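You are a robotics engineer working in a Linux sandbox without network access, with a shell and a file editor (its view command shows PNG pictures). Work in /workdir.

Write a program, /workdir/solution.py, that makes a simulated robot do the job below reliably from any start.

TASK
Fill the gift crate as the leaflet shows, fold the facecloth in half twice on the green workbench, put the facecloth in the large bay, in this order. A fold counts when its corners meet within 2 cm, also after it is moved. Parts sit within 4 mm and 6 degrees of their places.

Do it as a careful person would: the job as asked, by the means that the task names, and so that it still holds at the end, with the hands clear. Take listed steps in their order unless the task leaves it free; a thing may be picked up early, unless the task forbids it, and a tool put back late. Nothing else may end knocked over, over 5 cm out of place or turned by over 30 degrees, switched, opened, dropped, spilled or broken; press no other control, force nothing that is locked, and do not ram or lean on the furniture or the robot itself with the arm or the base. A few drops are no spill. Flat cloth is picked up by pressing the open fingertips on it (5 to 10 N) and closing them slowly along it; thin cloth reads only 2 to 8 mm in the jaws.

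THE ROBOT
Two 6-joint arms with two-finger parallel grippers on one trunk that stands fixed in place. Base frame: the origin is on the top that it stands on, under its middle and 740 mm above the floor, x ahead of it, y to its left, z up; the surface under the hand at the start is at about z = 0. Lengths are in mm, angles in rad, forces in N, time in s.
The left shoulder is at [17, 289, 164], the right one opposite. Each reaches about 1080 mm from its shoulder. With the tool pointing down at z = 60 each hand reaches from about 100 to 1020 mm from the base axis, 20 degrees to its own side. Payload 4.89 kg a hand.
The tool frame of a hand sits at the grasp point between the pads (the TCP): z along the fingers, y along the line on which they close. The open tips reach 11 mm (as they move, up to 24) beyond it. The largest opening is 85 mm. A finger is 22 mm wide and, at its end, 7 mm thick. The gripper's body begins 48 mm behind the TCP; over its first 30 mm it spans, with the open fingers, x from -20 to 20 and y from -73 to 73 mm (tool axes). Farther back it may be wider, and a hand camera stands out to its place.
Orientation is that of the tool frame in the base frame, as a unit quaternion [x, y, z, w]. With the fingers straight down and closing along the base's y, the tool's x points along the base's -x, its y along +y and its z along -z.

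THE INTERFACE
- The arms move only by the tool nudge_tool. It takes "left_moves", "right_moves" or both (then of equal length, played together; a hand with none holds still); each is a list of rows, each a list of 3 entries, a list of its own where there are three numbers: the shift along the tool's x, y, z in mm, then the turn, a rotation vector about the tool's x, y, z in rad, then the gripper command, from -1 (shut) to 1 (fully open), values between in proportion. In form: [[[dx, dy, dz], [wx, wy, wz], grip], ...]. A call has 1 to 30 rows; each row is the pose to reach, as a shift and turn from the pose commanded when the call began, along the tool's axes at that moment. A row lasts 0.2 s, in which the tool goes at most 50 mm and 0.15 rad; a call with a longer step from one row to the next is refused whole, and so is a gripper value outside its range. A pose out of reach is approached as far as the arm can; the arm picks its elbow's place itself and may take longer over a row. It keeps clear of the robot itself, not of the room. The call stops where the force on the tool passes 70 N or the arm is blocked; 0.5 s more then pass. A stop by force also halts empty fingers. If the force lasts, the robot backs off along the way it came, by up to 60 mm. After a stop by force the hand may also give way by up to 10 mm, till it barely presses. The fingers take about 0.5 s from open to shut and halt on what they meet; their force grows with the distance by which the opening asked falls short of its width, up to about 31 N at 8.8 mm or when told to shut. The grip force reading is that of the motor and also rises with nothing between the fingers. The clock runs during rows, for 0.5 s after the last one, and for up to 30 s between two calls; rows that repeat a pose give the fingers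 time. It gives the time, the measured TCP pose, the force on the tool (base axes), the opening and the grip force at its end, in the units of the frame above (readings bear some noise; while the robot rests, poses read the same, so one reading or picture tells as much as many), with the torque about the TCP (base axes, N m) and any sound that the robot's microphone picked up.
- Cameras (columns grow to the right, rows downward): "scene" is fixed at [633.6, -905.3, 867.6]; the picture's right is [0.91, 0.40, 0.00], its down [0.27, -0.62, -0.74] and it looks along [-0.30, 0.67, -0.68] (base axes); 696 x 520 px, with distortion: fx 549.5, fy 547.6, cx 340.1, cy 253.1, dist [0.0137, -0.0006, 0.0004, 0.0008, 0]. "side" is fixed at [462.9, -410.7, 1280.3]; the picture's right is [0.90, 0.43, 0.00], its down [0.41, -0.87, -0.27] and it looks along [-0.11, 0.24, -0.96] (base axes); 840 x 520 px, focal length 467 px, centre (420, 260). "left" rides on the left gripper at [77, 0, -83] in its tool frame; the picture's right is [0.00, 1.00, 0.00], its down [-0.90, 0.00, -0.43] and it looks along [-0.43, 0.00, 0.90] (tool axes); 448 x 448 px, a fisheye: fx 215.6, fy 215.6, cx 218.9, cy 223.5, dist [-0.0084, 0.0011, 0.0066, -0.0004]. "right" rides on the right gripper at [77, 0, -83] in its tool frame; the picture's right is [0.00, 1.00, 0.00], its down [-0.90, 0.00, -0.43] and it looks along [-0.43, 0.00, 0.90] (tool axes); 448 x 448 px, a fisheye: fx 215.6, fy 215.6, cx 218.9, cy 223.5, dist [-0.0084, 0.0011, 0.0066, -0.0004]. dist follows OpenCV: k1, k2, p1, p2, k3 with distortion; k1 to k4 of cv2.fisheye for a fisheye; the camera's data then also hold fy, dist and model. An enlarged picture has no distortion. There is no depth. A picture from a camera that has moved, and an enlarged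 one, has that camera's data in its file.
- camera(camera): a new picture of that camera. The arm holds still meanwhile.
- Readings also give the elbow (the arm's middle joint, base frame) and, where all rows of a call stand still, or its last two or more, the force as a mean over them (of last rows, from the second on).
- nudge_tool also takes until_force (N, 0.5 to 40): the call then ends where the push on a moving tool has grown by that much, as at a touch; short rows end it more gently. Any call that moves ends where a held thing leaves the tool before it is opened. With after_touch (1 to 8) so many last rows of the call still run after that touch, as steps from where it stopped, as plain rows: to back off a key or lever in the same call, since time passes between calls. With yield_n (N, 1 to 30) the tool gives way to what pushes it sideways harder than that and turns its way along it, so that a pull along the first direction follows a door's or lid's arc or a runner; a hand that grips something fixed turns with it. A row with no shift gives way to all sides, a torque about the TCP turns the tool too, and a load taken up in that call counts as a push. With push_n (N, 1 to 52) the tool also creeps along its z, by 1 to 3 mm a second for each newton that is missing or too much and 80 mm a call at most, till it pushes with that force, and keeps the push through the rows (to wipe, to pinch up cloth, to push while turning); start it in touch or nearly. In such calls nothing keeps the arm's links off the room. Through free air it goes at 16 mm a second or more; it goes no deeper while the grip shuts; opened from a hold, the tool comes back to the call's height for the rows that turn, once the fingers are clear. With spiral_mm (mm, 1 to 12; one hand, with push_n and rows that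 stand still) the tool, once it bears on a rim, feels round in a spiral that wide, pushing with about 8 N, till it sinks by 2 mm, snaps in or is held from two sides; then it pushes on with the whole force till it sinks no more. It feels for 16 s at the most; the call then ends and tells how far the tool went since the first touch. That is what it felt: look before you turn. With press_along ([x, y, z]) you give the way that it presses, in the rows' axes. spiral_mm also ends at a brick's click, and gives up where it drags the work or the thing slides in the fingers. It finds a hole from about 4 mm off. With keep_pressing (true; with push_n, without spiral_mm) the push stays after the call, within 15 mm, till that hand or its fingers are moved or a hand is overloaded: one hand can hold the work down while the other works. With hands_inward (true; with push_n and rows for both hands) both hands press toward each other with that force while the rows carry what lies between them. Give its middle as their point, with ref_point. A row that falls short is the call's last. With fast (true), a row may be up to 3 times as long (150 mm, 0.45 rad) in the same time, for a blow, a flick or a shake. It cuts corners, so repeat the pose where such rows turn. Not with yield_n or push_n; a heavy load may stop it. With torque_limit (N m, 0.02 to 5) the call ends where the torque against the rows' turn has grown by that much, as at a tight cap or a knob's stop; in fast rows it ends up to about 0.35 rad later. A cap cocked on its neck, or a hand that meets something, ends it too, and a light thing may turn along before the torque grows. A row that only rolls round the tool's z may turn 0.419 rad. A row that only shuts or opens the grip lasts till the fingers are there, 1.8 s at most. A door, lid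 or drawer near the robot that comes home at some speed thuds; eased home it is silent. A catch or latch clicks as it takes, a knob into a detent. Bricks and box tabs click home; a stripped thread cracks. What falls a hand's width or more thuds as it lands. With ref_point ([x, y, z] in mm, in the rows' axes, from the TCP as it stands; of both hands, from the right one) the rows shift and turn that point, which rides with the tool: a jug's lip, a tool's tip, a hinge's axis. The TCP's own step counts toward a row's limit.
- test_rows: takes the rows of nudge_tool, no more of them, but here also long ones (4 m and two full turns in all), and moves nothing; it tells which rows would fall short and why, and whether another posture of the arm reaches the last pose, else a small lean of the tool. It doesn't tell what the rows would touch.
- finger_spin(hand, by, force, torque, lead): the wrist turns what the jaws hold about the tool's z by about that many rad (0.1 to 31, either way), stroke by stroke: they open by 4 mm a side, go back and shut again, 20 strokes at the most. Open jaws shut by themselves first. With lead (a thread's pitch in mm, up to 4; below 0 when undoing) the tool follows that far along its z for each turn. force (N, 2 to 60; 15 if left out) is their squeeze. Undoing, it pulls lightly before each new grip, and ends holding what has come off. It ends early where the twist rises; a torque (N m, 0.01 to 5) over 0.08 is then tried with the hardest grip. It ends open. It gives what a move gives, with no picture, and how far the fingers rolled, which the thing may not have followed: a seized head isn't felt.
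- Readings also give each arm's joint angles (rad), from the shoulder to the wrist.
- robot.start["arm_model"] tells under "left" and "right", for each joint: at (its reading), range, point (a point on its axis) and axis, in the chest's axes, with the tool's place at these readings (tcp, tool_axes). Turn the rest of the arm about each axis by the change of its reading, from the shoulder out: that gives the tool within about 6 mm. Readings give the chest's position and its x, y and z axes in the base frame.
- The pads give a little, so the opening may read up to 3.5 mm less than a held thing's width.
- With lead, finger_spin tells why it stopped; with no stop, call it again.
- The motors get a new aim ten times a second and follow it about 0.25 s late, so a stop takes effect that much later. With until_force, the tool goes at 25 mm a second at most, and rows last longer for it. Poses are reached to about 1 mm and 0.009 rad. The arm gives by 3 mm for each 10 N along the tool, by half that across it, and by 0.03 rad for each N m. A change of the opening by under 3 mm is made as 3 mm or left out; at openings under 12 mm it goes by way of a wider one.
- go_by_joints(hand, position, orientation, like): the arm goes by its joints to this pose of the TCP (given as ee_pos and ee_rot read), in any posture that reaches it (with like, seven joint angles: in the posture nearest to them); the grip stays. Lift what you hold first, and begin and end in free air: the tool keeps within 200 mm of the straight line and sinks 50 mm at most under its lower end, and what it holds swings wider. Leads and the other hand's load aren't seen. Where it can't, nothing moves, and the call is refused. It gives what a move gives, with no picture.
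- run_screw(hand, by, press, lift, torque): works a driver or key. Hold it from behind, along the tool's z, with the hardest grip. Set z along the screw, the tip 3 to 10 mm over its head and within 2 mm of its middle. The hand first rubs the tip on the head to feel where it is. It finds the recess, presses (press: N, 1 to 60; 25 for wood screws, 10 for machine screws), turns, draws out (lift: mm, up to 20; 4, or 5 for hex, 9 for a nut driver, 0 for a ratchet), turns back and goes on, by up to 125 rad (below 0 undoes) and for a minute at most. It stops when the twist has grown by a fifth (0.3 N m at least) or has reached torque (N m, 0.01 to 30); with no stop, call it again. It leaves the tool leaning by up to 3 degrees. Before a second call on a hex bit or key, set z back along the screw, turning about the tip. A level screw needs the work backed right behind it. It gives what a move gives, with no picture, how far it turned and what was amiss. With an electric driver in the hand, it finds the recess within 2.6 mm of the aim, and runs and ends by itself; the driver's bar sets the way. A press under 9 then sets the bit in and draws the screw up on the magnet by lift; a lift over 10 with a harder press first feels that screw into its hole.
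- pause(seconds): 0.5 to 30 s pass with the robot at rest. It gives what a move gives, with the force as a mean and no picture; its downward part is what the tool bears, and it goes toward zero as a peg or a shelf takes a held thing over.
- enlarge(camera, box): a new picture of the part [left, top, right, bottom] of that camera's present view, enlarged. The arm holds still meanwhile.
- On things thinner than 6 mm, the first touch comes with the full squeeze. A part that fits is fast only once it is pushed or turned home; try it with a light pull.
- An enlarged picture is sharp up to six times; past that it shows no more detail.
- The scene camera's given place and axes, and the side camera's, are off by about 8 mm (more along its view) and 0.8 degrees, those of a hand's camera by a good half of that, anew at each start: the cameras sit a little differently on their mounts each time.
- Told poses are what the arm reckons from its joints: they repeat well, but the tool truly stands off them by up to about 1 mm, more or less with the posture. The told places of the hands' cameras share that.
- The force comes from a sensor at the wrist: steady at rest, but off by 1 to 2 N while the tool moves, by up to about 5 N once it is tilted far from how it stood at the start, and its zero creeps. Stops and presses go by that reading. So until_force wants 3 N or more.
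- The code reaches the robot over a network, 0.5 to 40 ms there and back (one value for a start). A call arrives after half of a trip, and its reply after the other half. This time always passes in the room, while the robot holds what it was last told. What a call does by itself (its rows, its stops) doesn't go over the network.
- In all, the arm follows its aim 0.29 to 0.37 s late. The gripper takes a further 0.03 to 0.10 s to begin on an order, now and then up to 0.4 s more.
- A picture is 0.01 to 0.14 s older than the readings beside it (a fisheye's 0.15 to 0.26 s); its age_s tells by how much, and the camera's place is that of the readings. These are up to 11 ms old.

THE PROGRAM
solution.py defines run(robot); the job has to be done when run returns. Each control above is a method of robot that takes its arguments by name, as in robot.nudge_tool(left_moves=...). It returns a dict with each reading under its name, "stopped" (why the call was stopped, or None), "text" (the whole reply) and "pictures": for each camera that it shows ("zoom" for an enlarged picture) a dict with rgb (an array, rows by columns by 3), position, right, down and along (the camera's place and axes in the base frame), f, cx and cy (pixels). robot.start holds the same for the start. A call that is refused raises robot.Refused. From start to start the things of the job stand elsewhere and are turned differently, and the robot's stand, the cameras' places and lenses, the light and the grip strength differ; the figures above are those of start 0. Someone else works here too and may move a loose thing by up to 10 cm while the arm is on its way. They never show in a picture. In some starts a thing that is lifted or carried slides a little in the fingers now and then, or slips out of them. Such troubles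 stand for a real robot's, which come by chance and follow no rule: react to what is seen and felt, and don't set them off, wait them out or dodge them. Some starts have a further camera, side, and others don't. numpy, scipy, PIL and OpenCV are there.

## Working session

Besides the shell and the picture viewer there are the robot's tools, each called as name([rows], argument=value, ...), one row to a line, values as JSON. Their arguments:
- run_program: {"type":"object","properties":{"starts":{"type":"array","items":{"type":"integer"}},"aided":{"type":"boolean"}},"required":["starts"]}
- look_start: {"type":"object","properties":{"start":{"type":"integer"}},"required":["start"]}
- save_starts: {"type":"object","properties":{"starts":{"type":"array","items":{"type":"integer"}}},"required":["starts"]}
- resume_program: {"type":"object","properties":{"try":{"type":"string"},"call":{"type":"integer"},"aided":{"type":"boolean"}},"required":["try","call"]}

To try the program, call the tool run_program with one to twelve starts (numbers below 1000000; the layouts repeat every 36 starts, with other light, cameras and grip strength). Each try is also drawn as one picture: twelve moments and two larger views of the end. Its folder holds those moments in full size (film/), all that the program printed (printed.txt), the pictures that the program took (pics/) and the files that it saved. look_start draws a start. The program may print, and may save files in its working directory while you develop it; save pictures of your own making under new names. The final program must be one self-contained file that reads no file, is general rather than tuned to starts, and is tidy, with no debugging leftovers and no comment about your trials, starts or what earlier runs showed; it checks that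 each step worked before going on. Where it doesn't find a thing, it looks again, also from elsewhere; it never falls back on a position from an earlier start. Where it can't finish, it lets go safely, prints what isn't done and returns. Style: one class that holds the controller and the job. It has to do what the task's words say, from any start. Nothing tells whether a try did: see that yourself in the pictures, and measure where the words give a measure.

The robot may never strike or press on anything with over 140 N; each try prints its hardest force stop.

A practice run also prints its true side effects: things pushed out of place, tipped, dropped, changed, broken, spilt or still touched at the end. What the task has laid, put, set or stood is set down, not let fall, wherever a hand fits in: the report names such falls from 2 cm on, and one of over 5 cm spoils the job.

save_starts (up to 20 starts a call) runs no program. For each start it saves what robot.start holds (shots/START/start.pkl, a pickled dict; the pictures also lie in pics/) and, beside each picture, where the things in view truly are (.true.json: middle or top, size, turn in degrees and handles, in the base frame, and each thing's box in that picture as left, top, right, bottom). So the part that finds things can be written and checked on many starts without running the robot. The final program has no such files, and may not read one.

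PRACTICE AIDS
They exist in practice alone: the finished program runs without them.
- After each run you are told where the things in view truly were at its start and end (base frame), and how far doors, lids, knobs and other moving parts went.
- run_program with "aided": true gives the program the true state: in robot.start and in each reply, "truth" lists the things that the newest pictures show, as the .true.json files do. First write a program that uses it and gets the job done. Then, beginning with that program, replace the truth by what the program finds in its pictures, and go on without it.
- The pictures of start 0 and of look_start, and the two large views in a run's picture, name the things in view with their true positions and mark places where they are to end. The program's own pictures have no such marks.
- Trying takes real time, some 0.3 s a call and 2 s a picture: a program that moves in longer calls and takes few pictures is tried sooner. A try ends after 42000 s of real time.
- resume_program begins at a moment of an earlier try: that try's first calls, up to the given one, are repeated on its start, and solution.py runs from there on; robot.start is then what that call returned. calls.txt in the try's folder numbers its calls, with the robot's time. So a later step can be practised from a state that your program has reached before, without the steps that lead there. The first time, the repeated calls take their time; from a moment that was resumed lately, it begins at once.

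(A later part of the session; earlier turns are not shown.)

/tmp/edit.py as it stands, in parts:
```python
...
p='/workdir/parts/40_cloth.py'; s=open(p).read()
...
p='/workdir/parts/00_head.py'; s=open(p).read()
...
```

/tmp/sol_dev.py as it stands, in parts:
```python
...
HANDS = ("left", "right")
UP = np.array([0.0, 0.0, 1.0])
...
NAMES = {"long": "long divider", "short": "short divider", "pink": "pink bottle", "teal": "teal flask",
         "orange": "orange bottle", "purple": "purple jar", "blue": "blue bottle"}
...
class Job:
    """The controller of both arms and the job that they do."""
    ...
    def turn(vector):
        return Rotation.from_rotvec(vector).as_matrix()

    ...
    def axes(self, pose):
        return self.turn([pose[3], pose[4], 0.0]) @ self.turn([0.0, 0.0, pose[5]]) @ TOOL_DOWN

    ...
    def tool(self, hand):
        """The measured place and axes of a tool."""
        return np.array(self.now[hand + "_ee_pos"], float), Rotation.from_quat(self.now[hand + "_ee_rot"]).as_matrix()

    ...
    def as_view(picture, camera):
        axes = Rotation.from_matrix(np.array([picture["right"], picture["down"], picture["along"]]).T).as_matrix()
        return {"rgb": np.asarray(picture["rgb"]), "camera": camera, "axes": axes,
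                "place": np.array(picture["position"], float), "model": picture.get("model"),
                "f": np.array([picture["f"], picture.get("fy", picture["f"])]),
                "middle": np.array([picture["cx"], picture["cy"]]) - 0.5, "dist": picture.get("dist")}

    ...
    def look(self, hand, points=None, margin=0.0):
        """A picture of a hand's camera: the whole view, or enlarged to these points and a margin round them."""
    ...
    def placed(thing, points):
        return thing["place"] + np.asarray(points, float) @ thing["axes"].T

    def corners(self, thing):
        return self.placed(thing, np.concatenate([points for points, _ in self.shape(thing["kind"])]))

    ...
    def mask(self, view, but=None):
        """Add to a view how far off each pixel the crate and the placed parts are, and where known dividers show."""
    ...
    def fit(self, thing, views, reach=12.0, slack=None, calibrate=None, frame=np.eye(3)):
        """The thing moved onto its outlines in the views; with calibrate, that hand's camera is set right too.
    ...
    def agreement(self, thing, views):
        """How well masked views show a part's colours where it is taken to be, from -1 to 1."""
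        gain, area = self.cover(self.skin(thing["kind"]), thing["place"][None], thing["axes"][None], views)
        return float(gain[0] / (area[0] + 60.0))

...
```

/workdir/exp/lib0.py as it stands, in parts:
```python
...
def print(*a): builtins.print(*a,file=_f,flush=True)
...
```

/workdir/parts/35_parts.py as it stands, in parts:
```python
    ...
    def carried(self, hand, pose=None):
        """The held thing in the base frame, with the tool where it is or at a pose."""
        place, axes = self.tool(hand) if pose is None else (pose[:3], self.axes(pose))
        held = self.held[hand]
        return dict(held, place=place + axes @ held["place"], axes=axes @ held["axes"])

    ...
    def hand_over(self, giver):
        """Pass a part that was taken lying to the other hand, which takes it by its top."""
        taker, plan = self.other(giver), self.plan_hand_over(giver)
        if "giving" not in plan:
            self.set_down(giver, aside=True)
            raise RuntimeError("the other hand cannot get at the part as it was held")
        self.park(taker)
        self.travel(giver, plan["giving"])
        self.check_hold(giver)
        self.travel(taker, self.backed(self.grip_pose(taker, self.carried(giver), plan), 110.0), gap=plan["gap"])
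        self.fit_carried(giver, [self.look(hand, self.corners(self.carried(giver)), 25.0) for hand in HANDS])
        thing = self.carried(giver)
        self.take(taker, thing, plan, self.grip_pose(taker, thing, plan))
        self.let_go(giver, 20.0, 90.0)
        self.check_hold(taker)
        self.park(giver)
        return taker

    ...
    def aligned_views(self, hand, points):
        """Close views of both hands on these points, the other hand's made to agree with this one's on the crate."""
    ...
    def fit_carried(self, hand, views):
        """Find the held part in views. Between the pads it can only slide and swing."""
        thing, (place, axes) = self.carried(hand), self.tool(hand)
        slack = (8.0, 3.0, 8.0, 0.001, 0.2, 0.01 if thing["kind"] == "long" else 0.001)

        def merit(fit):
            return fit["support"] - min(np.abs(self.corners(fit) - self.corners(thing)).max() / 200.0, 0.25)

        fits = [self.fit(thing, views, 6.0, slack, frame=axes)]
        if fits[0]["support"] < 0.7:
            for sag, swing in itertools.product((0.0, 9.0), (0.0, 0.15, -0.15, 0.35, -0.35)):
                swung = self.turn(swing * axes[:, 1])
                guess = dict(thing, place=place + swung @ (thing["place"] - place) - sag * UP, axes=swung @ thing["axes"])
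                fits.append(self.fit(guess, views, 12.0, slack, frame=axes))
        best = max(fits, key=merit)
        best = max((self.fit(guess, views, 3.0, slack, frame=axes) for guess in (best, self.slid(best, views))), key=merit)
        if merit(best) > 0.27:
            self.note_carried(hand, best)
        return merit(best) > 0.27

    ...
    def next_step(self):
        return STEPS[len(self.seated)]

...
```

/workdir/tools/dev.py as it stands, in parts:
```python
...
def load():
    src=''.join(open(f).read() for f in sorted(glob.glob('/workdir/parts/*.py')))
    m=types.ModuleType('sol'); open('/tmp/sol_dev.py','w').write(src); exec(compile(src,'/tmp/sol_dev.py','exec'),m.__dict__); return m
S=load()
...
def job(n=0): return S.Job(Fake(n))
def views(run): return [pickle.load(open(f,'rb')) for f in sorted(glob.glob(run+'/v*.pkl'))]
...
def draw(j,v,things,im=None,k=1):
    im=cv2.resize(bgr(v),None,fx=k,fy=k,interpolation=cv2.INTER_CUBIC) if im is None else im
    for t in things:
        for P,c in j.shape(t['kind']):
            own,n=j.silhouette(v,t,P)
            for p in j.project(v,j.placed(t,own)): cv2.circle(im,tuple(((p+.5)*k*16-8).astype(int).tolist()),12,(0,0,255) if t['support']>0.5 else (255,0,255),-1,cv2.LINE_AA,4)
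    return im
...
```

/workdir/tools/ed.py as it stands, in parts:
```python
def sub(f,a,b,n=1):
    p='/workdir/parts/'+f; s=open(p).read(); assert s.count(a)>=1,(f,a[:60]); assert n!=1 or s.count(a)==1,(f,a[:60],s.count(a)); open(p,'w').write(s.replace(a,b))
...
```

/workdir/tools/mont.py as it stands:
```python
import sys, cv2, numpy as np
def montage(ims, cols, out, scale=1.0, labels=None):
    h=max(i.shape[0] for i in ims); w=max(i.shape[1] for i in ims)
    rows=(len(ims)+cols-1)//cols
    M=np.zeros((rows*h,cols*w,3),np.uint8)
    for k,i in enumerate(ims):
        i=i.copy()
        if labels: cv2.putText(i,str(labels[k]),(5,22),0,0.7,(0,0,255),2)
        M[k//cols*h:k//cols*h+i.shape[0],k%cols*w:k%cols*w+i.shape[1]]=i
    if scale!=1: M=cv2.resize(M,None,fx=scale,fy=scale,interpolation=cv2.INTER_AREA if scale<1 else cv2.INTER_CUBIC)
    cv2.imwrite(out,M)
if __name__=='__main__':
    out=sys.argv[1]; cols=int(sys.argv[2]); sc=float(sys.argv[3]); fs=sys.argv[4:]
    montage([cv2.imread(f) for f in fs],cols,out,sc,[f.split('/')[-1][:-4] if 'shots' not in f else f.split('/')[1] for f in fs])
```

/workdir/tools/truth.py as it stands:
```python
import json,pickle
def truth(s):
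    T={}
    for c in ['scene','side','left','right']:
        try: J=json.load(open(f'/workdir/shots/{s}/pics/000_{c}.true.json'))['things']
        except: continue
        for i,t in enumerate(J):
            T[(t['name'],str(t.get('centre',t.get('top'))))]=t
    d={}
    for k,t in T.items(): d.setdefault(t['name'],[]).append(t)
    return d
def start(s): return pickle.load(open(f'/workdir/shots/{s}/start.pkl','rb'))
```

View /workdir/view/o.png

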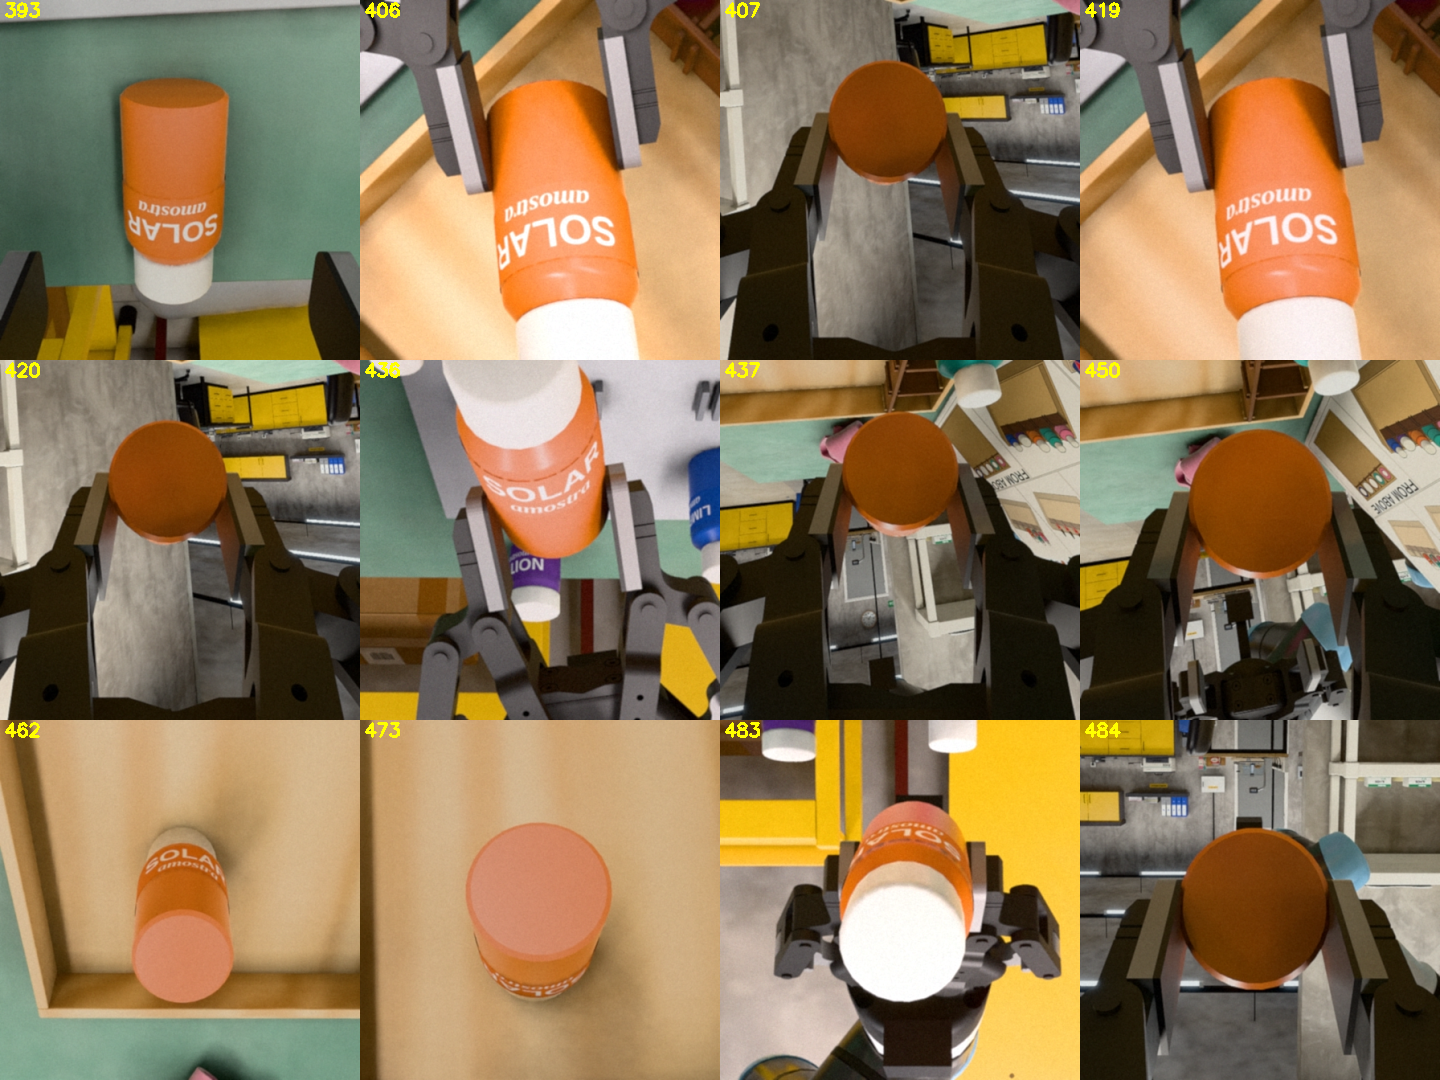

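```bash
cd /workdir && cat parts/20_camera.py; cat runs/060_start102/pics/407_zoom.json; grep -n "def slid" -A22 parts/*.py | cut -d- -f3- | cut -c1-170
```

```text
    # ------------------------------------------------------------------ cameras

    def lens_in_tool(self, hand):
        """The told place and axes of a hand's camera in its tool frame."""
        place, axes = self.tool(hand)
        view = self.as_view(self.start["pictures"][hand], hand)
        return axes.T @ (view["place"] - place), axes.T @ view["axes"]

    @staticmethod
    def as_view(picture, camera):
        axes = Rotation.from_matrix(np.array([picture["right"], picture["down"], picture["along"]]).T).as_matrix()
        return {"rgb": np.asarray(picture["rgb"]), "camera": camera, "axes": axes,
                "place": np.array(picture["position"], float), "model": picture.get("model"),
                "f": np.array([picture["f"], picture.get("fy", picture["f"])]),
                "middle": np.array([picture["cx"], picture["cy"]]) - 0.5, "dist": picture.get("dist")}

    def eye(self, view):
        """Place and axes of a view's camera, with what is known of its mount's error."""
        mount = self.mount.get(view["camera"], np.zeros(6))
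        return view["place"] + view["axes"] @ mount[:3], view["axes"] @ self.turn(mount[3:])

    def project(self, view, points):
        """Pixels of points; those behind the camera come to lie far outside the picture."""
        place, axes = self.eye(view)
        local = (np.asarray(points, float) - place) @ axes
        depth = np.maximum(local[..., 2:], 1e-3)
        flat = local[..., :2] / depth
        if view["model"] == "fisheye":
            radius = np.maximum(np.linalg.norm(flat, axis=-1, keepdims=True), 1e-9)
            angle = np.arctan(radius)
            flat = flat / radius * angle * np.polyval([*view["dist"][::-1], 1.0], angle**2)
        return np.clip(view["middle"] + view["f"] * flat, -1e4, 1e4)

    def rays(self, view, pixels):
        flat = (np.asarray(pixels, float) - view["middle"]) / view["f"]
        if view["model"] == "fisheye":
            radius = np.maximum(np.linalg.norm(flat, axis=-1, keepdims=True), 1e-9)
            angle = radius / np.polyval([*view["dist"][::-1], 1.0], radius**2)
            flat = flat / radius * np.tan(np.minimum(angle, 1.5))
        return np.concatenate([flat, np.ones_like(flat[..., :1])], axis=-1) @ self.eye(view)[1].T

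    def on_level(self, view, pixels, z):
        """Where the rays of these pixels meet the level z."""
        place, rays = self.eye(view)[0], self.rays(view, pixels)
        return place + rays * ((z - place[2]) / np.minimum(rays[..., 2:], -1e-3))

    @staticmethod
    def sample(image, pixels, outside=0.0):
        """Bilinear values of an image at any array of pixels."""
        flat = np.asarray(pixels, np.float32).reshape(-1, 2)
        padded = np.zeros((-(-len(flat) // 1024) * 1024, 2), np.float32)
        padded[:len(flat)] = flat
        values = cv2.remap(image, padded.reshape(-1, 1024, 2), None, cv2.INTER_LINEAR, borderValue=(outside,) * 4)
        return values.reshape((-1,) + image.shape[2:])[:len(flat)].reshape(np.shape(pixels)[:-1] + image.shape[2:])

    def look(self, hand, points=None, margin=0.0):
        """A picture of a hand's camera: the whole view, or enlarged to these points and a margin round them."""
        if not self.at_rest:
            # A picture is older than the readings, so the arms have to stand still for a moment before it.
            self.call("pause", seconds=0.5)
        if points is None:
            view = self.as_view(self.call("camera", camera=hand)["pictures"][hand], hand)
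        else:
            view = self.as_view(self.call("enlarge", camera=hand, box=self.box_round(hand, points, margin))
                                ["pictures"]["zoom"], hand)
        view["tool"], view["gap"] = self.tool(hand), self.opening(hand)
        return view

    def lens_view(self, hand, place, axes):
        """What is known of a hand camera's view, were the tool to stand there."""
        return dict(self.as_view(self.start["pictures"][hand], hand), place=place + axes @ self.lens[hand][0],
                    axes=axes @ self.lens[hand][1], tool=(place, axes), gap=self.gap[hand])

    def box_round(self, hand, points, margin):
        lens = self.lens_view(hand, *self.tool(hand))
        place, axes = self.eye(lens)
        around = np.atleast_2d(points)[:, None, :] + margin * np.r_[np.eye(3), -np.eye(3)]
        local = (around.reshape(-1, 3) - place) @ axes
        flat = local[:, :2] / np.maximum(local[:, 2:], 1.0)
        half = np.clip(np.ptp(flat, axis=0).max() / 2, 0.14, 1.1)
        middle = np.clip((flat.min(axis=0) + flat.max(axis=0)) / 2, half - [1.3, 1.5], [1.3, 1.5] - half)
        corners = np.array([[*(middle + half * np.array(signs)), 1.0] for signs in itertools.product((-1, 1), repeat=2)])
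        pixels = self.project(lens, place + corners @ axes.T)
        box = [pixels[:2, 0].max(), pixels[::2, 1].max(), pixels[2:, 0].min(), pixels[1::2, 1].min()]
        return [int(np.clip(round(value), 0, lens["rgb"].shape[0])) for value in box]

    def over(self, hand, point, height, yaw=0.0, pitch=0.0):
        """The pose with the camera this high over a point; a pitch turns the camera towards straight down."""
        pose = self.at(point, height, yaw, self.lean_to(-self.heading(yaw), pitch))
        return self.shifted(pose, -self.axes(pose) @ self.lens[hand][0])

    def vantage(self, hand, eyes, points, yaws=None, beside=()):
        """A pose with the camera at one of the eyes that sees the points and keeps clear, also of these poses of the other arm."""
        points, best = np.atleast_2d(points), (-np.inf, None)
        for rank, eye in enumerate(np.asarray(eyes, float)):
            sight = self.unit(points.mean(axis=0) - eye)
            lean = self.lean_to(sight, np.arccos(-sight[2])) if yaws is None else (0.0, 0.0)
            for yaw in np.arange(0.0, 2 * np.pi, np.pi / 4) if yaws is None else yaws:
                pose = self.at(eye, None, yaw, lean)
                pose = self.unwound(hand, self.shifted(pose, -self.axes(pose) @ self.lens[hand][0]))
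                room = self.clearance(hand, pose)
                if room > 5.0:
                    room = min([room] + [self.arms_apart({hand: pose, self.other(hand): other}) - 20.0 for other in beside])
                    seen = self.visible(self.lens_view(hand, pose[:3], self.axes(pose)), points).mean()
                    merit = min(room, 35.0) + 80.0 * seen - 2.0 * abs(pose[5] - self.pose(hand)[5]) - abs(self.twist(hand, pose)) - 3.0 * rank
                    if room > 5.0 and merit > best[0]:
                        best = (merit, pose)
        return best[1]

    def look_from(self, hand, eyes, points, margin, yaws=None):
        """An enlarged view of points from one of the eyes, as a list: empty if the hand can't get to any."""
        pose = self.vantage(hand, eyes, points, yaws)
        if pose is None:
            return []
        try:
            self.travel(hand, pose, gap=FULL_GAP)
        except RuntimeError:
            return []
        return [self.look(hand, points, margin)]
{"position": [433.2, -271.8, 118.6], "right": [-0.8037, 0.5889, 0.0852], "down": [0.0964, -0.0125, 0.9952], "along": [0.5873, 0.808, -0.0467], "f": 415.7, "cx": 200.4, "cy": 79.9, "age_s": 0.189}parts/27_find.py:209:    def slid(self, thing, views):
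        """A long divider shifted along itself to where the views show its ends; any other thing as it is."""
        if thing["kind"] != "long":
            return thing
        length, _, height = DIVIDERS["long"]
        along = np.arange(-220.0, 220.5, 1.0)
        lines = self.placed(thing, [[[x, 0.0, z] for x in along] for z in (3.0 - height, height - 3.0)])
        brown = np.nan_to_num(self.evidence(views, lines, "brown").min(axis=0) - 0.4)
        shifts = np.arange(-70.0, 70.5, 1.0)
        beyond = np.abs(along - shifts[:, None]) - length
        scores = (-np.sign(beyond) * (np.abs(beyond) < 25.0)) @ brown - 0.03 * np.abs(shifts)
        return dict(thing, place=self.placed(thing, [shifts[scores.argmax()], 0.0, 0.0]))

    def divider_guesses(self, views):
        """Standing and lying dividers wherever the views agree on something brown."""
        grid = np.stack(np.meshgrid(np.arange(100.0, 820.0, 2.5), np.arange(-720.0, 420.0, 2.5), [0.0], indexing="ij"), axis=-1)[:, :, 0]
        maps = [np.nan_to_num(self.evidence(views, grid + UP * z, "brown")) for z in (6.0, 18.0, 25.0, 32.0)]
        guesses = []
        for footprint, height, tilt in ((np.mean(maps[1:], axis=0), 22.0, 0.0), (maps[0], 7.0, np.pi / 2)):
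            for threshold in (0.4, 0.7):
                labels, count = ndimage.label(ndimage.gaussian_filter(footprint, 0.7) > threshold, np.ones((3, 3)))
                for label in range(1, count + 1):
                    points = grid[labels == label, :2].astype(np.float32)

parts/35_parts.py:605:    def slide_plans(self, way, hands):
        """Hands that can lead the leaflet along a way by its top edge, with their poses; the easiest first."""
        (front, foot), (back, top) = LEAFLET_FACE
        down = self.unit([front - back, 0.0, foot - top])
        normal, plans = np.cross(down, [0.0, 1.0, 0.0]), []
        parked = {hand: self.home(hand) for hand in HANDS}
        for hand, y, swing, sign in itertools.product(hands, np.arange(-180.0, 181.0, 45.0), (0.0, 0.5, -0.5), (1.0, -1.0)):
            along = self.turn(swing * normal) @ down
            grip = {"place": np.array([back, y, top]) + 24.0 * (down - along), "axes": np.c_[np.cross(sign * normal, along), sign * normal, along]}
            poses, room = [], np.inf
            for spot in way[::-1]:
                poses.insert(0, self.grip_pose(hand, self.note_leaflet(spot), grip))
                for pose in (poses[0], self.backed(poses[0], 80.0)):
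                    room = min(room, self.clearance(hand, pose, only_arm=True), self.arms_apart({**parked, hand: pose}, 40.0) - 22.0)
            merit = (min(room, 22.0) - abs(y) / 60.0 - 4.0 * abs(swing) - max(abs(self.twist(hand, pose)) for pose in poses)
                     - max(np.linalg.norm(poses[0][:3] - self.base(hand)) - 450.0, 0.0) / 50.0)
            if room > 8.0 and np.ptp(poses, axis=0)[5] < np.pi:
                plans.append((merit, hand, poses))
        return [plan[1:] for plan in sorted(plans, key=lambda plan: -plan[0])]

parts/35_parts.py:625:    def slide_leaflet(self, goal, hands=HANDS):
        """Take the leaflet by its top edge and slide it over the bench to a spot. False if that cannot be done."""
        way = self.leaflet_way(goal)
        for hand, poses in self.slide_plans(way, hands)[:8] if way else ():
            self.park(self.other(hand))
            if self.plan_way(hand, self.backed(poses[0], 80.0), FULL_GAP)[0] < 2.0:
                continue
            self.travel(hand, self.backed(poses[0], 80.0), gap=50.0)
            self.go(hand, poses[0], step=15.0)
            self.set_gap(hand, 0.0, rows=6)
            self.move(hand, *(self.shifted(pose, UP * 1.5) for pose in poses), poses[-1], step=10.0)
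            self.note_leaflet(goal + np.r_[(self.pose(hand) - poses[-1])[:2], 0.0])
            self.set_gap(hand, 40.0, rows=3)
            if not self.move(hand, self.backed(self.pose(hand), 80.0), step=20.0):
                self.move(hand, self.shifted(self.pose(hand), UP * 60.0 + 30.0 * self.unit((poses[0] - poses[-1])[:3])), step=20.0)
            self.measure_leaflet(hand)
            return True
        return False

    def leaflet_is_at(self, spot):
        return np.abs((self.spot(self.things["leaflet"]) - spot) / [22.0, 22.0, 0.15]).max() < 1.0

    def return_leaflet(self):
```

```bash
cd /workdir && cat parts/25_fit.py | sed -n 1,217p; cat tools/vv.py | head -40
```

```text
    # ------------------------------------------------------------------ colours

    def balance(self, view):
        """Take a camera's colour cast from the green of the bench."""
        logs = np.log(cv2.GaussianBlur(view["rgb"].astype(np.float32), (0, 0), 0.8) + 8.0)
        red, blue = logs[..., 0] - logs[..., 1], logs[..., 2] - logs[..., 1]
        green = (abs(red + 0.27) < 0.18) & (abs(blue + 0.16) < 0.28) & (logs[..., 1] > 4.55)
        if green.mean() > 0.02:
            self.gain[view["camera"]] = np.exp([-0.23 - np.median(red[green]), 0.0, -0.14 - np.median(blue[green])])

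    @staticmethod
    def ramp(values, low, high):
        return np.clip((values - low) / (high - low), 0.0, 1.0)

    def in_crate(self, view):
        """Per pixel, from 0 to 1, whether it looks into the crate."""
        size = view["rgb"].shape[1::-1]
        if "crate" not in self.things:
            return np.zeros(size[::-1])
        crate, pixels = self.things["crate"], np.stack(np.meshgrid(*(np.arange(1.5, side, 4.0) for side in size)), axis=-1)
        local = (self.on_level(view, pixels, CRATE_RIM) - crate["place"]) @ crate["axes"]
        return cv2.resize(np.all(np.abs(local[..., :2]) < CRATE_HALF[:2], axis=-1).astype(np.float32), size)

    def shade(self, view, colour):
        """Per pixel, from 0 to 1, how well it matches a colour."""
        if "hsv" not in view:
            view["smooth"] = cv2.GaussianBlur(view["rgb"].astype(np.float32), (0, 0), 0.7)
            balanced = view["smooth"] * (self.gain[view["camera"]] / 255.0).astype(np.float32)
            view["hsv"] = cv2.split(cv2.cvtColor(balanced, cv2.COLOR_RGB2HSV))
        if colour not in view:
            (hue, saturation, value), warm = view["hsv"], self.in_crate(view)
            middle, spread, least = COLOURS[colour]
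            off = self.wrap(hue, middle, 360.0) - middle
            if colour in ("wood", "brown"):
                off = off - 5.0 * self.ramp(saturation, 0.55, 0.92)
            # Light from the wood in the crate, and from the bench outside it, draws the hue of what lies in the shade.
            dark = self.ramp(value, 0.4, 0.28) * self.ramp(saturation, 0.3, 0.45)
            drawn = 8.0 * dark * (1.0 - warm) if colour == "brown" else warm * {"teal": -14.0, "blue": 10.0, "purple": 12.0 + 30.0 * dark, "pink": 6.0}.get(colour, 0.0)
            off = off - np.clip(off, np.minimum(drawn, 0.0), np.maximum(drawn, 0.0))
            match = self.ramp(abs(off), spread + 1.5, spread - 1.5)
            match = match * self.ramp(saturation, least - 0.05, least + 0.05) * self.ramp(value, 0.05, 0.13)
            if colour == "white":
                match = self.ramp(saturation, 0.27, 0.19) * self.ramp(value, 0.3, 0.45)
            elif colour == "orange":
                match = match * self.ramp(saturation + value, 1.3, 1.42)
            elif colour == "brown":
                match = match * self.ramp(saturation + value, 1.48, 1.36)
            view[colour] = match.astype(np.float32)
        return view[colour]

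    # ------------------------------------------------------------------ fitting shapes to pictures

    @staticmethod
    def box(half, middle=(0.0, 0.0, 0.0)):
        return np.array(list(itertools.product((-1.0, 1.0), repeat=3))) * half + middle

    @staticmethod
    def rings(profile):
        angles = np.linspace(0.0, 2 * np.pi, 36, endpoint=False)
        return np.concatenate([np.c_[radius * np.cos(angles), radius * np.sin(angles), np.full(36, z)]
                               for z, radius in profile])

    def shape(self, kind):
        """A thing as convex solids in its own frame, each with its colour."""
        if kind == "crate":
            return [(self.box(CRATE_HALF, (0.0, 0.0, CRATE_HALF[2])), "wood")]
        if kind == "leaflet":
            return [(np.array([[x, y, z] for x, z in LEAFLET_FACE for y in (-LEAFLET_HALF, LEAFLET_HALF)]), "white")]
        if kind in DIVIDERS:
            return [(self.box(DIVIDERS[kind]), "brown")]
        radius, shoulder, neck, cap_radius, height = BOTTLES[kind]
        neck_radius = min(cap_radius, radius - 4.0) - 1.0
        body = [(0.0, radius - 1.5), (1.5, radius), (shoulder, radius),
                ((shoulder + neck) / 2, 0.6 * radius + 0.4 * neck_radius), (neck, neck_radius)]
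        cap = [(neck, cap_radius), (height - 0.8, cap_radius), (height, cap_radius - 0.8)]
        return [(self.rings(body) - UP * height / 2, kind), (self.rings(cap) - UP * height / 2, "white")]

    def thing(self, kind, place, axes):
        return {"kind": kind, "place": np.array(place, float), "axes": np.array(axes, float), "support": 0.0}

    @staticmethod
    def placed(thing, points):
        return thing["place"] + np.asarray(points, float) @ thing["axes"].T

    def corners(self, thing):
        return self.placed(thing, np.concatenate([points for points, _ in self.shape(thing["kind"])]))

    @staticmethod
    def entry(origin, ways, middle, half):
        """After how many of their lengths ways from an origin enter a box; infinite where they miss it."""
        cuts = (np.array([np.subtract(middle, half), np.add(middle, half)]) - origin) / (ways[..., None, :] + 1e-9)
        enter, leave = cuts.min(axis=-2).max(axis=-1), cuts.max(axis=-2).min(axis=-1)
        return np.where((enter <= leave) & (leave >= 0.0), enter, np.inf)

    def mask(self, view, but=None):
        """Add to a view how far off each pixel the crate and the placed parts are, and where known dividers show."""
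        crate, eye = self.things["crate"], self.eye(view)[0]
        size = view["rgb"].shape[1::-1]
        rays = self.rays(view, np.stack(np.meshgrid(*(np.arange(0.5, side, 2.0) for side in size)), axis=-1))

        def depth(thing, boxes):
            return np.min([self.entry((eye - thing["place"]) @ thing["axes"], rays @ thing["axes"], *box) for box in boxes], axis=0)

        def bounds(thing):
            return [(points.mean(axis=0), np.ptp(points, axis=0) / 2 + [1.5, 5.0 if thing["kind"] == "long" else 1.5, 1.5])
                    for points, _ in self.shape(thing["kind"])]

        walls = depth(crate, CRATE_BOXES[:4])
        placed = [self.goal(step) for step in self.seated]
        dividers = [thing for thing in placed + [self.things[name] for name in self.loose() if name != but] if thing["kind"] in DIVIDERS]
        brown = np.min([walls + 1.0] + [depth(thing, bounds(thing)) for thing in dividers], axis=0) < walls
        view["depth"] = cv2.resize(np.min([np.minimum(walls, 5000.0)] + [depth(thing, bounds(thing)) for thing in placed], axis=0).astype(np.float32),
                                   size, interpolation=cv2.INTER_NEAREST)
        view["known"] = cv2.resize(brown.astype(np.float32), size)
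        return view

    def visible(self, view, points):
        """Which points lie inside the picture and are hidden neither by the gripper nor by what is masked in it."""
        pixels, (eye, eye_axes) = self.project(view, points), self.eye(view)
        seen = np.all((pixels > 3.0) & (pixels < np.array(view["rgb"].shape[1::-1]) - 4.0), axis=-1)
        place, axes = view["tool"]
        for middle, half in self.hand_boxes(view["gap"]):
            seen &= self.entry((eye - place) @ axes, (points - eye) @ axes, middle, np.add(half, 3.0)) > 1.0
        if "depth" in view:
            seen &= (points - eye) @ eye_axes[:, 2] < self.sample(view["depth"], np.round(pixels)) + 7.0
        return seen

    def silhouette(self, view, thing, points):
        """Points along the outline of a solid, in its own frame, with the outward normals in the picture."""
        pixels = self.project(view, self.placed(thing, points))
        hull = cv2.convexHull(pixels.astype(np.float32), returnPoints=False)[:, 0]
        starts, ends = points[hull], points[np.roll(hull, -1)]
        lengths = np.linalg.norm(ends - starts, axis=1)
        counts = np.where(lengths > 6.0, np.ceil(np.sqrt(lengths) * 2.5), np.where(lengths > 3.7, 4, 1)).astype(int)
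        edges = np.repeat(np.arange(len(hull)), counts)
        shares = np.concatenate([(np.arange(count) + 1.0) / (count + 1.0) for count in counts])[:, None]
        own = starts[edges] + shares * (ends - starts)[edges]
        along = (self.project(view, self.placed(thing, own + 0.01 * (ends - starts)[edges]))
                 - self.project(view, self.placed(thing, own)))
        normals = along[:, ::-1] * [1.0, -1.0] / np.maximum(np.linalg.norm(along, axis=1, keepdims=True), 1e-9)
        return own, normals

    def find_edges(self, view, thing, reach):
        """For points of a thing's outline the nearby edges in a picture, as far as reach to either side."""
        solids, found = self.shape(thing["kind"]), []
        scale = np.linalg.norm(thing["place"] - self.eye(view)[0]) / view["f"][0]
        offsets = np.arange(-np.ceil(reach / scale) - 4.0, np.ceil(reach / scale) + 4.1, 0.5)
        for index, (points, colour) in enumerate(solids):
            own, normals = self.silhouette(view, thing, points)
            pixels = self.project(view, self.placed(thing, own))
            keep = self.visible(view, self.placed(thing, own)) & (self.placed(thing, own)[:, 2] > thing.get("hidden below", -np.inf))
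            if colour == "brown" and "known" in view:
                keep &= self.sample(view["known"], pixels + 3.0 * normals) < 0.5
            if len(solids) > 1:
                cover = cv2.convexHull(self.project(view, self.placed(thing, solids[1 - index][0])).astype(np.float32))
                covered = np.array([cv2.pointPolygonTest(cover, pixel, True) > -1.5 for pixel in pixels.tolist()])
                cap_in_front = (self.eye(view)[0] - thing["place"]) @ thing["axes"][:, 2] > solids[1][0][:, 2].min()
                keep &= ~covered | (cap_in_front and index == 1)
            if not keep.any():
                continue
            own, normals, pixels = own[keep], normals[keep], pixels[keep]
            lines = pixels[:, None] + offsets[:, None] * normals[:, None]
            match = ndimage.uniform_filter1d(self.sample(self.shade(view, colour), lines), 4, axis=1)
            slope = np.linalg.norm(ndimage.gaussian_filter1d(self.sample(view["smooth"], lines), 1.2, axis=1, order=1), axis=2)
            dark = self.ramp(self.sample(view["hsv"][2], lines), 0.3, 0.18)
            slope = slope + 40.0 * dark * np.maximum(-ndimage.gaussian_filter1d(match, 1.2, axis=1, order=1), 0.0)
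            inside = np.maximum(match[:, 4:-12], match[:, 1:-15])
            step = inside * (1.0 - (0.4 if colour == "white" else 0.9) * match[:, 14:-2])
            peak = (slope[:, 8:-8] >= slope[:, 7:-9]) & (slope[:, 8:-8] >= slope[:, 9:-7])
            score = step * np.sqrt(np.minimum(slope[:, 8:-8] / 8.0, 1.0)) * (0.3 + 0.7 * peak)
            best = (score * (1.0 - 0.35 * abs(offsets[8:-8]) / offsets[-9])).argmax(axis=1)
            rows = np.arange(len(best))
            before, top, after = (slope[rows, best + 8 + k] for k in (-1, 0, 1))
            shift = offsets[best + 8] + np.clip(0.25 * (after - before) / np.maximum(2 * top - before - after, 1e-3), -0.25, 0.25)
            found.append((own, normals, pixels + shift[:, None] * normals, score[rows, best], shift))
        if not found:
            return None
        own, normals, targets, weights, shifts = (np.concatenate(column) for column in zip(*found))
        return {"view": view, "own": own, "normals": normals, "targets": targets, "weights": weights,
                "shifts": shifts, "scale": scale}

    def fit(self, thing, views, reach=12.0, slack=None, calibrate=None, frame=np.eye(3)):
        """The thing moved onto its outlines in the views; with calibrate, that hand's camera is set right too.

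        slack tells how freely it may shift along and turn about the axes of the frame.
        Its support is the share of the outline that lies on a matching edge.
        """
        slack = np.r_[SLACK_FREE if slack is None else slack, 0.4, MOUNT_SLACK if calibrate else []]
        values = np.r_[np.zeros(7), self.mount[calibrate] if calibrate else []]
        moved = dict(thing)

        def misses(values, edges):
            moved.update(place=thing["place"] + frame @ values[:3], axes=self.turn(frame @ values[3:6]) @ thing["axes"])
            if calibrate:
                self.mount[calibrate] = values[7:]
            return np.concatenate([(np.sum((self.project(e["view"], self.placed(moved, e["own"])) - e["targets"])
                                           * e["normals"], axis=1) + values[6]) * e["scale"] for e in edges])

        while True:
            edges = [e for e in (self.find_edges(view, moved, reach) for view in views) if e]
            if not edges:
                return dict(thing, support=0.0)
            if reach < 1.0:
                break
            trust = np.concatenate([self.ramp(e["weights"], 0.1, 0.6) / (0.3 + e["scale"] + reach / 4)**2 for e in edges])
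            steps = np.diag(np.minimum(slack, 1.0) * 1e-3)
            slopes = np.array([(misses(values + step, edges) - misses(values - step, edges)) / (2 * step.max()) for step in steps]).T
            for _ in range(4):
                miss = misses(values, edges)
                weights = trust / (1.0 + (miss / (0.15 + reach / 5))**2)
                values = values - np.linalg.solve(slopes.T @ (weights[:, None] * slopes) + np.diag(slack**-2.0),
                                                  slopes.T @ (weights * miss) + values / slack**2)
            misses(values, edges)
            reach *= 0.65
        good = np.concatenate([(e["weights"] > 0.3) & (abs(e["shifts"]) < 0.8 + 0.6 / e["scale"]) for e in edges])
        return dict(moved, support=good.sum() / (len(good) + 4.0), swell=values[6])
from dev import *
# vv.py run ncols scale ids...   draws the views with the things known at that time
run='/workdir/runs/'+sys.argv[1]; s=int(run.split('start')[1].split('_')[0]); j=job(s%36 if s>=40 else s); ims=[]
for i in sys.argv[4:]:
    v=pickle.load(open(run+'/v%03d.pkl'%int(i),'rb')); j.mount=v['mount']
    th=[t for n,t in v['things'].items()]
    h=v['held'][v['camera']]
    if h: th.append(dict(h,place=v['tool'][0]+v['tool'][1]@h['place'],axes=v['tool'][1]@h['axes']))
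    im=draw(j,v,th) if not i.startswith('0') else bgr(v)
    cv2.putText(im,i+' '+v['camera']+' '+v['tag'].split('/')[-1],(3,16),0,.55,(0,0,255),2); ims.append(im)
montage(ims,int(sys.argv[2]),'/workdir/view/a.png',float(sys.argv[3])); print(ims[0].shape)
```

```bash
cd /workdir/tools && sed -n 1,60p dev.py | cut -c1-200; cat > t_sw.py <<'E'
from dev import *
import time, glob
j = job(30); st = pickle.load(open('/workdir/runs/063_start102/state528.pkl','rb')); start = pickle.load(open('/workdir/runs/063_start102/start.pkl','rb'))
j.__dict__.update(st); j.start = start
v0 = pickle.load(open('/workdir/runs/063_start102/v166.pkl','rb'))
def view(i, hand, gap):
    f = glob.glob('/workdir/runs/060_start102/pics/%d_*.png' % i)[0]; p = json.load(open(f[:-3] + 'json')); p['rgb'] = cv2.imread(f)[:, :, ::-1].copy()
    v = j.as_view(p, hand); A = v['axes'] @ j.lens[hand][1].T; v['tool'] = (v['place'] - A @ j.lens[hand][0], A); v['gap'] = gap
    j.now[hand + '_ee_pos'] = v['tool'][0]; j.now[hand + '_ee_rot'] = Rotation.from_matrix(A).as_quat(); j.now[hand + '_finger_gap'] = gap
    return v
ims = []
for a, b in ((406, 407), (419, 420), (436, 437), (449, 450)):
    j.held = {h: v0['held'][h] and dict(v0['held'][h]) for h in ('left', 'right')}
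    V = [view(a, 'left', 62), view(b, 'right', 38.4)]
    before = j.carried('right'); t = time.time(); ok = j.fit_carried('right', V); after = j.carried('right')
    print(a, ok, 'time %.1f' % (time.time() - t), 'swing', Rotation.from_matrix(j.tool('right')[1].T @ after['axes'] @ before['axes'].T @ j.tool('right')[1]).as_rotvec().round(2), 'sup', j.fit(after, V, 2.0, (1,1,1,.01,.01,.01))['support'])
    ims += [draw(j, v, [before, after]) for v in V]
montage(ims, 4, '/workdir/view/a.png', 0.6)
E
python3 t_sw.py
```

```text
import sys,pickle,glob,types,numpy as np,cv2
sys.path.insert(0,'/workdir/tools')
from truth import *
from mont import montage
np.set_printoptions(precision=2,suppress=True,linewidth=170)
def load():
    src=''.join(open(f).read() for f in sorted(glob.glob('/workdir/parts/*.py')))
    m=types.ModuleType('sol'); open('/tmp/sol_dev.py','w').write(src); exec(compile(src,'/tmp/sol_dev.py','exec'),m.__dict__); return m
S=load()
class Fake:
    def __init__(s,n): s.start=start(n)
def job(n=0): return S.Job(Fake(n))
def views(run): return [pickle.load(open(f,'rb')) for f in sorted(glob.glob(run+'/v*.pkl'))]
def bgr(v): return np.ascontiguousarray(v['rgb'][:,:,::-1])
def tr(v,name):
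    T=v['truth']['things'] if isinstance(v['truth'],dict) else v['truth']
    return [t for t in T if t['name']==name]
def tthing(j,t):
    n=t['name']; a=np.radians(t['yaw']); c=np.array(t['centre'],float); Rz=lambda a:j.turn([0,0,a])
    if 'crate' in n: return j.thing('crate',c*[1,1,0],Rz(a-np.pi/2))
    if 'leaflet' in n: return j.thing('leaflet',c*[1,1,0],Rz(a-np.pi/2))
    if 'divider' in n: return j.thing(n.split()[0],c,Rz(a)@j.turn([np.radians(t['tilt']) if t['tilt']>30 else 0,0,0]))
    return j.thing(n.split()[0],c,np.eye(3))
def draw(j,v,things,im=None,k=1):
    im=cv2.resize(bgr(v),None,fx=k,fy=k,interpolation=cv2.INTER_CUBIC) if im is None else im
    for t in things:
        for P,c in j.shape(t['kind']):
            own,n=j.silhouette(v,t,P)
            for p in j.project(v,j.placed(t,own)): cv2.circle(im,tuple(((p+.5)*k*16-8).astype(int).tolist()),12,(0,0,255) if t['support']>0.5 else (255,0,255),-1,cv2.LINE_AA,4)
    return im
def calibrated(s,run):
    j=job(s); V=views(run); T=pickle.load(open(run+'/truth.pkl','rb')); out={}
    for h in ('left','right'):
        j.balance(j.as_view(start(s)['pictures'][h],h))
        W=[v for v in V if v['camera']==h and v['tag']=='crate']
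        if W: out[h]=j.fit(tthing(j,[t for t in T if 'crate' in t['name']][0]),W,14,S.SLACK_LEVEL,h)
    return j,V,T,outTraceback (most recent call last):
  File "/workdir/tools/t_sw.py", line 14, in <module>
    V = [view(a, 'left', 62), view(b, 'right', 38.4)]
         ~~~~^^^^^^^^^^^^^^^
  File "/workdir/tools/t_sw.py", line 9, in view
    j.now[hand + '_ee_pos'] = v['tool'][0]; j.now[hand + '_ee_rot'] = Rotation.from_matrix(A).as_quat(); j.now[hand + '_finger_gap'] = gap
                                                                      ^^^^^^^^
NameError: name 'Rotation' is not defined
```

```bash
cd /workdir/tools && sed -i 's/^import time, glob/import time, glob, json\nfrom scipy.spatial.transform import Rotation/' t_sw.py && python3 t_sw.py && python3 - <<'E'
from ed import *
sub('35_parts.py','''        if fits[0]["support"] < 0.7:
            for sag, swing in itertools.product((0.0, 9.0), (0.0, 0.15, -0.15, 0.35, -0.35)):
                swung''','''        for enough, swings in ((0.7, (0.0, 0.15, -0.15, 0.35, -0.35)), (0.5, (0.6, -0.6, 0.85, -0.85, 1.1, -1.1))):
            for sag, swing in itertools.product((0.0, 9.0), swings if max(fit["support"] for fit in fits) < enough else ()):
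                swung''')
E
python3 t_sw.py
```

```text
406 False time 0.5 swing [-0. -0.  0.] sup 0.15976331360946747
419 False time 0.5 swing [-0. -0.  0.] sup 0.14201183431952663
436 True time 0.5 swing [0.   0.33 0.  ] sup 0.37790697674418605
449 False time 0.5 swing [-0. -0.  0.] sup 0.1744186046511628
406 False time 0.9 swing [-0. -0.  0.] sup 0.15976331360946747
419 False time 0.9 swing [-0. -0.  0.] sup 0.14201183431952663
436 True time 0.8 swing [0.   0.76 0.  ] sup 0.7543859649122807
449 True time 0.9 swing [0.   0.85 0.  ] sup 0.6797385620915033
```

View /workdir/view/a.png

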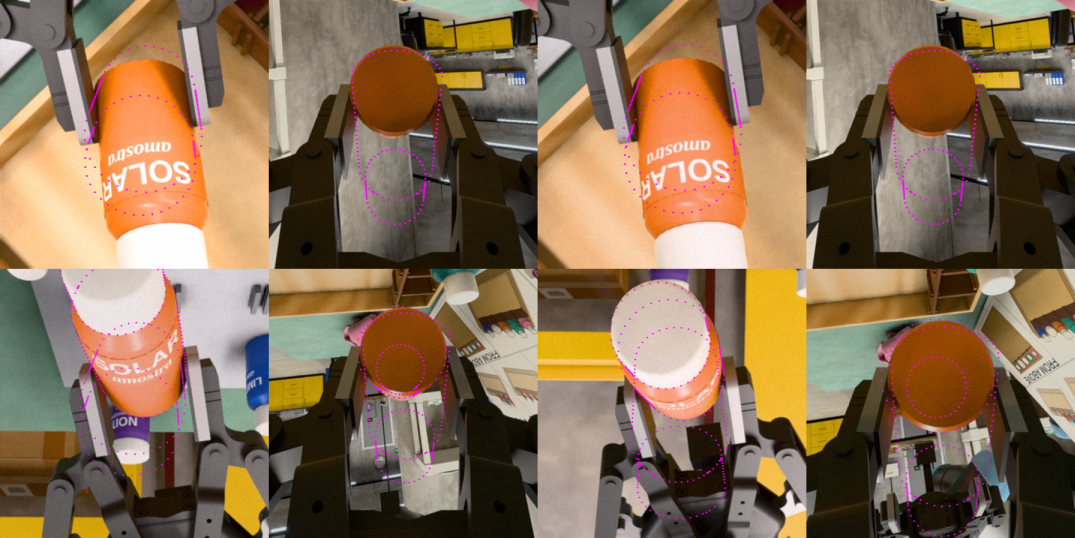

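```bash
cd /workdir/tools && python3 - <<'E'
from ed import *
sub('35_parts.py','''                swung = self.turn(swing * axes[:, 1])
                guess = dict(thing, place=place + swung @ (thing["place"] - place) - sag * UP, axes=swung @ thing["axes"])''','''                swung, pinch = self.turn(swing * axes[:, 1]), place + 13.0 * axes[:, 2]
                guess = dict(thing, place=pinch + swung @ (thing["place"] - pinch) - sag * UP, axes=swung @ thing["axes"])''')
sub('35_parts.py','''        self.fit_carried(giver, [self.look(hand, self.corners(self.carried(giver)), 25.0) for hand in HANDS])
        thing = self.carried(giver)
''','''        expected = self.carried(giver)
        for margin in (25.0, 60.0):
            if self.fit_carried(giver, [self.look(hand, self.corners(expected), margin) for hand in HANDS]):
                break
        thing = self.carried(giver)
        if Rotation.from_matrix(thing["axes"] @ expected["axes"].T).magnitude() > 0.45:
            raise RuntimeError(f"the {NAMES[thing['kind']]} has swung in the fingers")
''')
E
python3 t_sw.py
```

```text
406 True time 0.9 swing [0.   0.76 0.  ] sup 0.6781609195402298
419 True time 0.9 swing [0.   0.77 0.  ] sup 0.6914285714285714
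436 True time 0.9 swing [0.   0.76 0.  ] sup 0.7543859649122807
449 True time 0.9 swing [0.   0.85 0.  ] sup 0.6797385620915033
```

```bash
cd /workdir/tools && cat > t_fc.py <<'E'
from dev import *
import time
src=''.join(open(f).read() for f in sorted(glob.glob('/workdir/parts_060/*.py'))); O=types.ModuleType('o'); exec(src,O.__dict__)
n=0; diffs=[]
for run in sorted(glob.glob('/workdir/runs/%s_start*' % sys.argv[1])):
    V = views(run)
    if not V: continue
    j = job(0); j.start = pickle.load(open(run+'/start.pkl','rb')); j.__dict__.update(pickle.load(open(sorted(glob.glob(run+'/state*.pkl'))[-1],'rb')))
    i = 0
    while i < len(V) - 4:
        tag = V[i]['tag'].split('/')[-1]; k = 4 if tag in ('seat','withdraw') else 2 if tag == 'hand_over' else 0
        if not k or any(v['tag'] != V[i]['tag'] for v in V[i:i+k]): i += 1; continue
        W = V[i:i+k]; i += k; v = W[-1]; hs = [h for h in ('left','right') if v['held'][h]]
        if not hs: continue
        h = hs[0]; j.mount = v['mount']; j.gain = v['gain']; j.things = dict(W[0]['things']); j.now = v['now']; j.seated = v['seated']
        if k == 4:
            L = list(W); j.look = lambda *a, **kw: L.pop(0)
            try: W = j.aligned_views(h, np.zeros((2,3)))
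            except Exception as e: continue
        out = []
        for f in (O.Job.fit_carried, S.Job.fit_carried):
            j.held = {x: v['held'][x] and dict(v['held'][x]) for x in ('left','right')}
            ok = f(j, h, W); out.append((ok, j.carried(h)))
        d = np.abs(j.corners(out[0][1]) - j.corners(out[1][1])).max(); n += 1
        if d > 1.0 or out[0][0] != out[1][0]:
            T = [t for t in (v['truth']['things'] if isinstance(v['truth'], dict) else v['truth']) if out[0][1]['kind'] in t['name']]
            e = [min([np.linalg.norm(np.array(t['centre']) - o[1]['place']) for t in T], default=-1) for o in out]
            print(run[-12:], v['id'], tag, out[0][1]['kind'], out[0][0], out[1][0], 'diff %.1f' % d, 'err', np.round(e, 1))
print(n, 'fits')
E
(timeout 550 python3 t_fc.py 059 > /tmp/a.txt 2>&1 &  timeout 550 python3 t_fc.py 058 > /tmp/b.txt 2>&1; wait); tail -20 /tmp/a.txt /tmp/b.txt 2>/dev/null || (tail -n 20 /tmp/a.txt; tail -n 20 /tmp/b.txt)
```

```text
s/059_start1 84 seat short True True diff 30.1 err [8.3 1.2]
s/059_start1 88 seat short True True diff 26.6 err [10.3  1.6]
s/059_start1 96 seat short True True diff 23.0 err [9.8 1.4]
s/059_start6 125 seat short False True diff 11.9 err [22.8 15.8]
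228 fits
s/058_start1 100 seat short True True diff 25.8 err [10.1  0.7]
s/058_start1 176 hand_over short True True diff 28.0 err [13.2  1.1]
s/058_start1 178 hand_over short True True diff 8.9 err [1.9 6.1]
s/058_start2 66 hand_over short True True diff 4.3 err [2.7 0.9]
s/058_start2 121 hand_over short True True diff 10.9 err [0.8 3.9]
s/058_start6 94 hand_over short True True diff 1.4 err [2.9 3.4]
s/058_start6 96 hand_over short True True diff 2.1 err [4.6 5.3]
s/058_start6 102 hand_over short True True diff 1.6 err [3.1 2.6]
s/058_start7 110 withdraw short False True diff 3.9 err [3.  3.1]
s/058_start7 130 withdraw short True True diff 10.9 err [2.1 3.1]
s/058_start7 142 seat short True True diff 2.1 err [5.7 2.8]
s/058_start7 369 seat short True True diff 6.8 err [22.7 20.7]
s/058_start7 397 seat short True True diff 6.5 err [17.2 14.7]
s/058_start7 429 seat short True True diff 7.4 err [19.  17.2]
s/058_start7 477 withdraw short True True diff 10.1 err [ 1.6 14.6]
s/058_start7 507 seat short True False diff 11.6 err [ 9.1 23.8]
310 fits
```

```bash
cd /workdir/tools && cat > t_ip.py <<'E'
from dev import *
ims=[]; res=[]
for run in sorted(sum([glob.glob('/workdir/runs/%s_start*' % r) for r in sys.argv[1:]], [])):
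    V = views(run)
    if not V: continue
    j = job(0); j.start = pickle.load(open(run+'/start.pkl','rb')); j.__dict__.update(pickle.load(open(sorted(glob.glob(run+'/state*.pkl'))[-1],'rb')))
    V = [v for v in V if v['tag'].endswith('in_place')]
    for i in range(0, len(V)-3, 4):
        W = V[i:i+4]; v = W[-1]; j.mount = v['mount']; j.gain = v['gain']; j.things = dict(W[0]['things']); j.now = v['now']; j.seated = v['seated']
        L = list(W); j.look = lambda *a, **kw: L.pop(0); step = j.next_step()
        goal = dict(j.goal(step), **{"hidden below": S.CRATE_RIM - 2.0})
        try: U = j.aligned_views(W[0]['camera'], j.corners(goal))
        except Exception: continue
        goal.update(j.goal(step)); thing = j.fit(goal, U, 5.0, S.SLACK_NEAR)
        top = S.UP * (goal["place"][2] - S.CRATE_FLOOR - j.things["crate"]["place"][2]); d = j.placed(thing, top) - j.placed(goal, top)
        res.append((step[0], thing['support'], np.abs(d).max()))
        if thing['support'] < 0.36 or np.abs(d).max() > 3.0:
            T = [t for t in (v['truth']['things'] if isinstance(v['truth'], dict) else v['truth']) if step[0] in t['name']]
            print(run[-12:], v['id'], step[:3], 'sup %.2f' % thing['support'], d, 'true off %.1f' % min([np.linalg.norm(np.array(t['centre']) - goal['place']) for t in T], default=-1), 'agree %.2f' % j.agreement(thing, [j.mask(u) for u in U]))
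            if '063' in run: ims += [draw(j, u, [thing]) for u in U]
for k in ('long','short','pink','teal','orange','purple','blue'):
    a = np.array([r[1:] for r in res if r[0]==k]); print(k, len(a), np.percentile(a[:,0],[0,10,50]).round(2), np.percentile(a[:,1],[50,90,100]).round(1))
if ims: montage(ims, 2, '/workdir/view/a.png', 1.0)
E
timeout 560 python3 t_ip.py 063 059
```

```text
/059_start10 59 ('long', -72.0, 0.0) sup 0.51 [ 0.6  -0.52  3.19] true off 8.6 agree 0.61
063_start102 113 ('short', -97.0, 75.0) sup 0.00 [0. 0. 0.] true off 1.6 agree 0.48
long 12 [0.51 0.78 0.82] [0.7 1.3 3.2]
short 47 [0.   0.58 0.66] [0.8 1.2 2.6]
pink 11 [0.8  0.81 0.84] [0.9 1.1 1.7]
teal 11 [0.91 0.92 0.94] [0.7 1.1 1.1]
orange 11 [0.75 0.77 0.81] [0.5 1.1 1.4]
purple 11 [0.72 0.72 0.73] [0.8 1.4 1.4]
blue 11 [0.74 0.74 0.91] [0.5 0.9 2.3]
```

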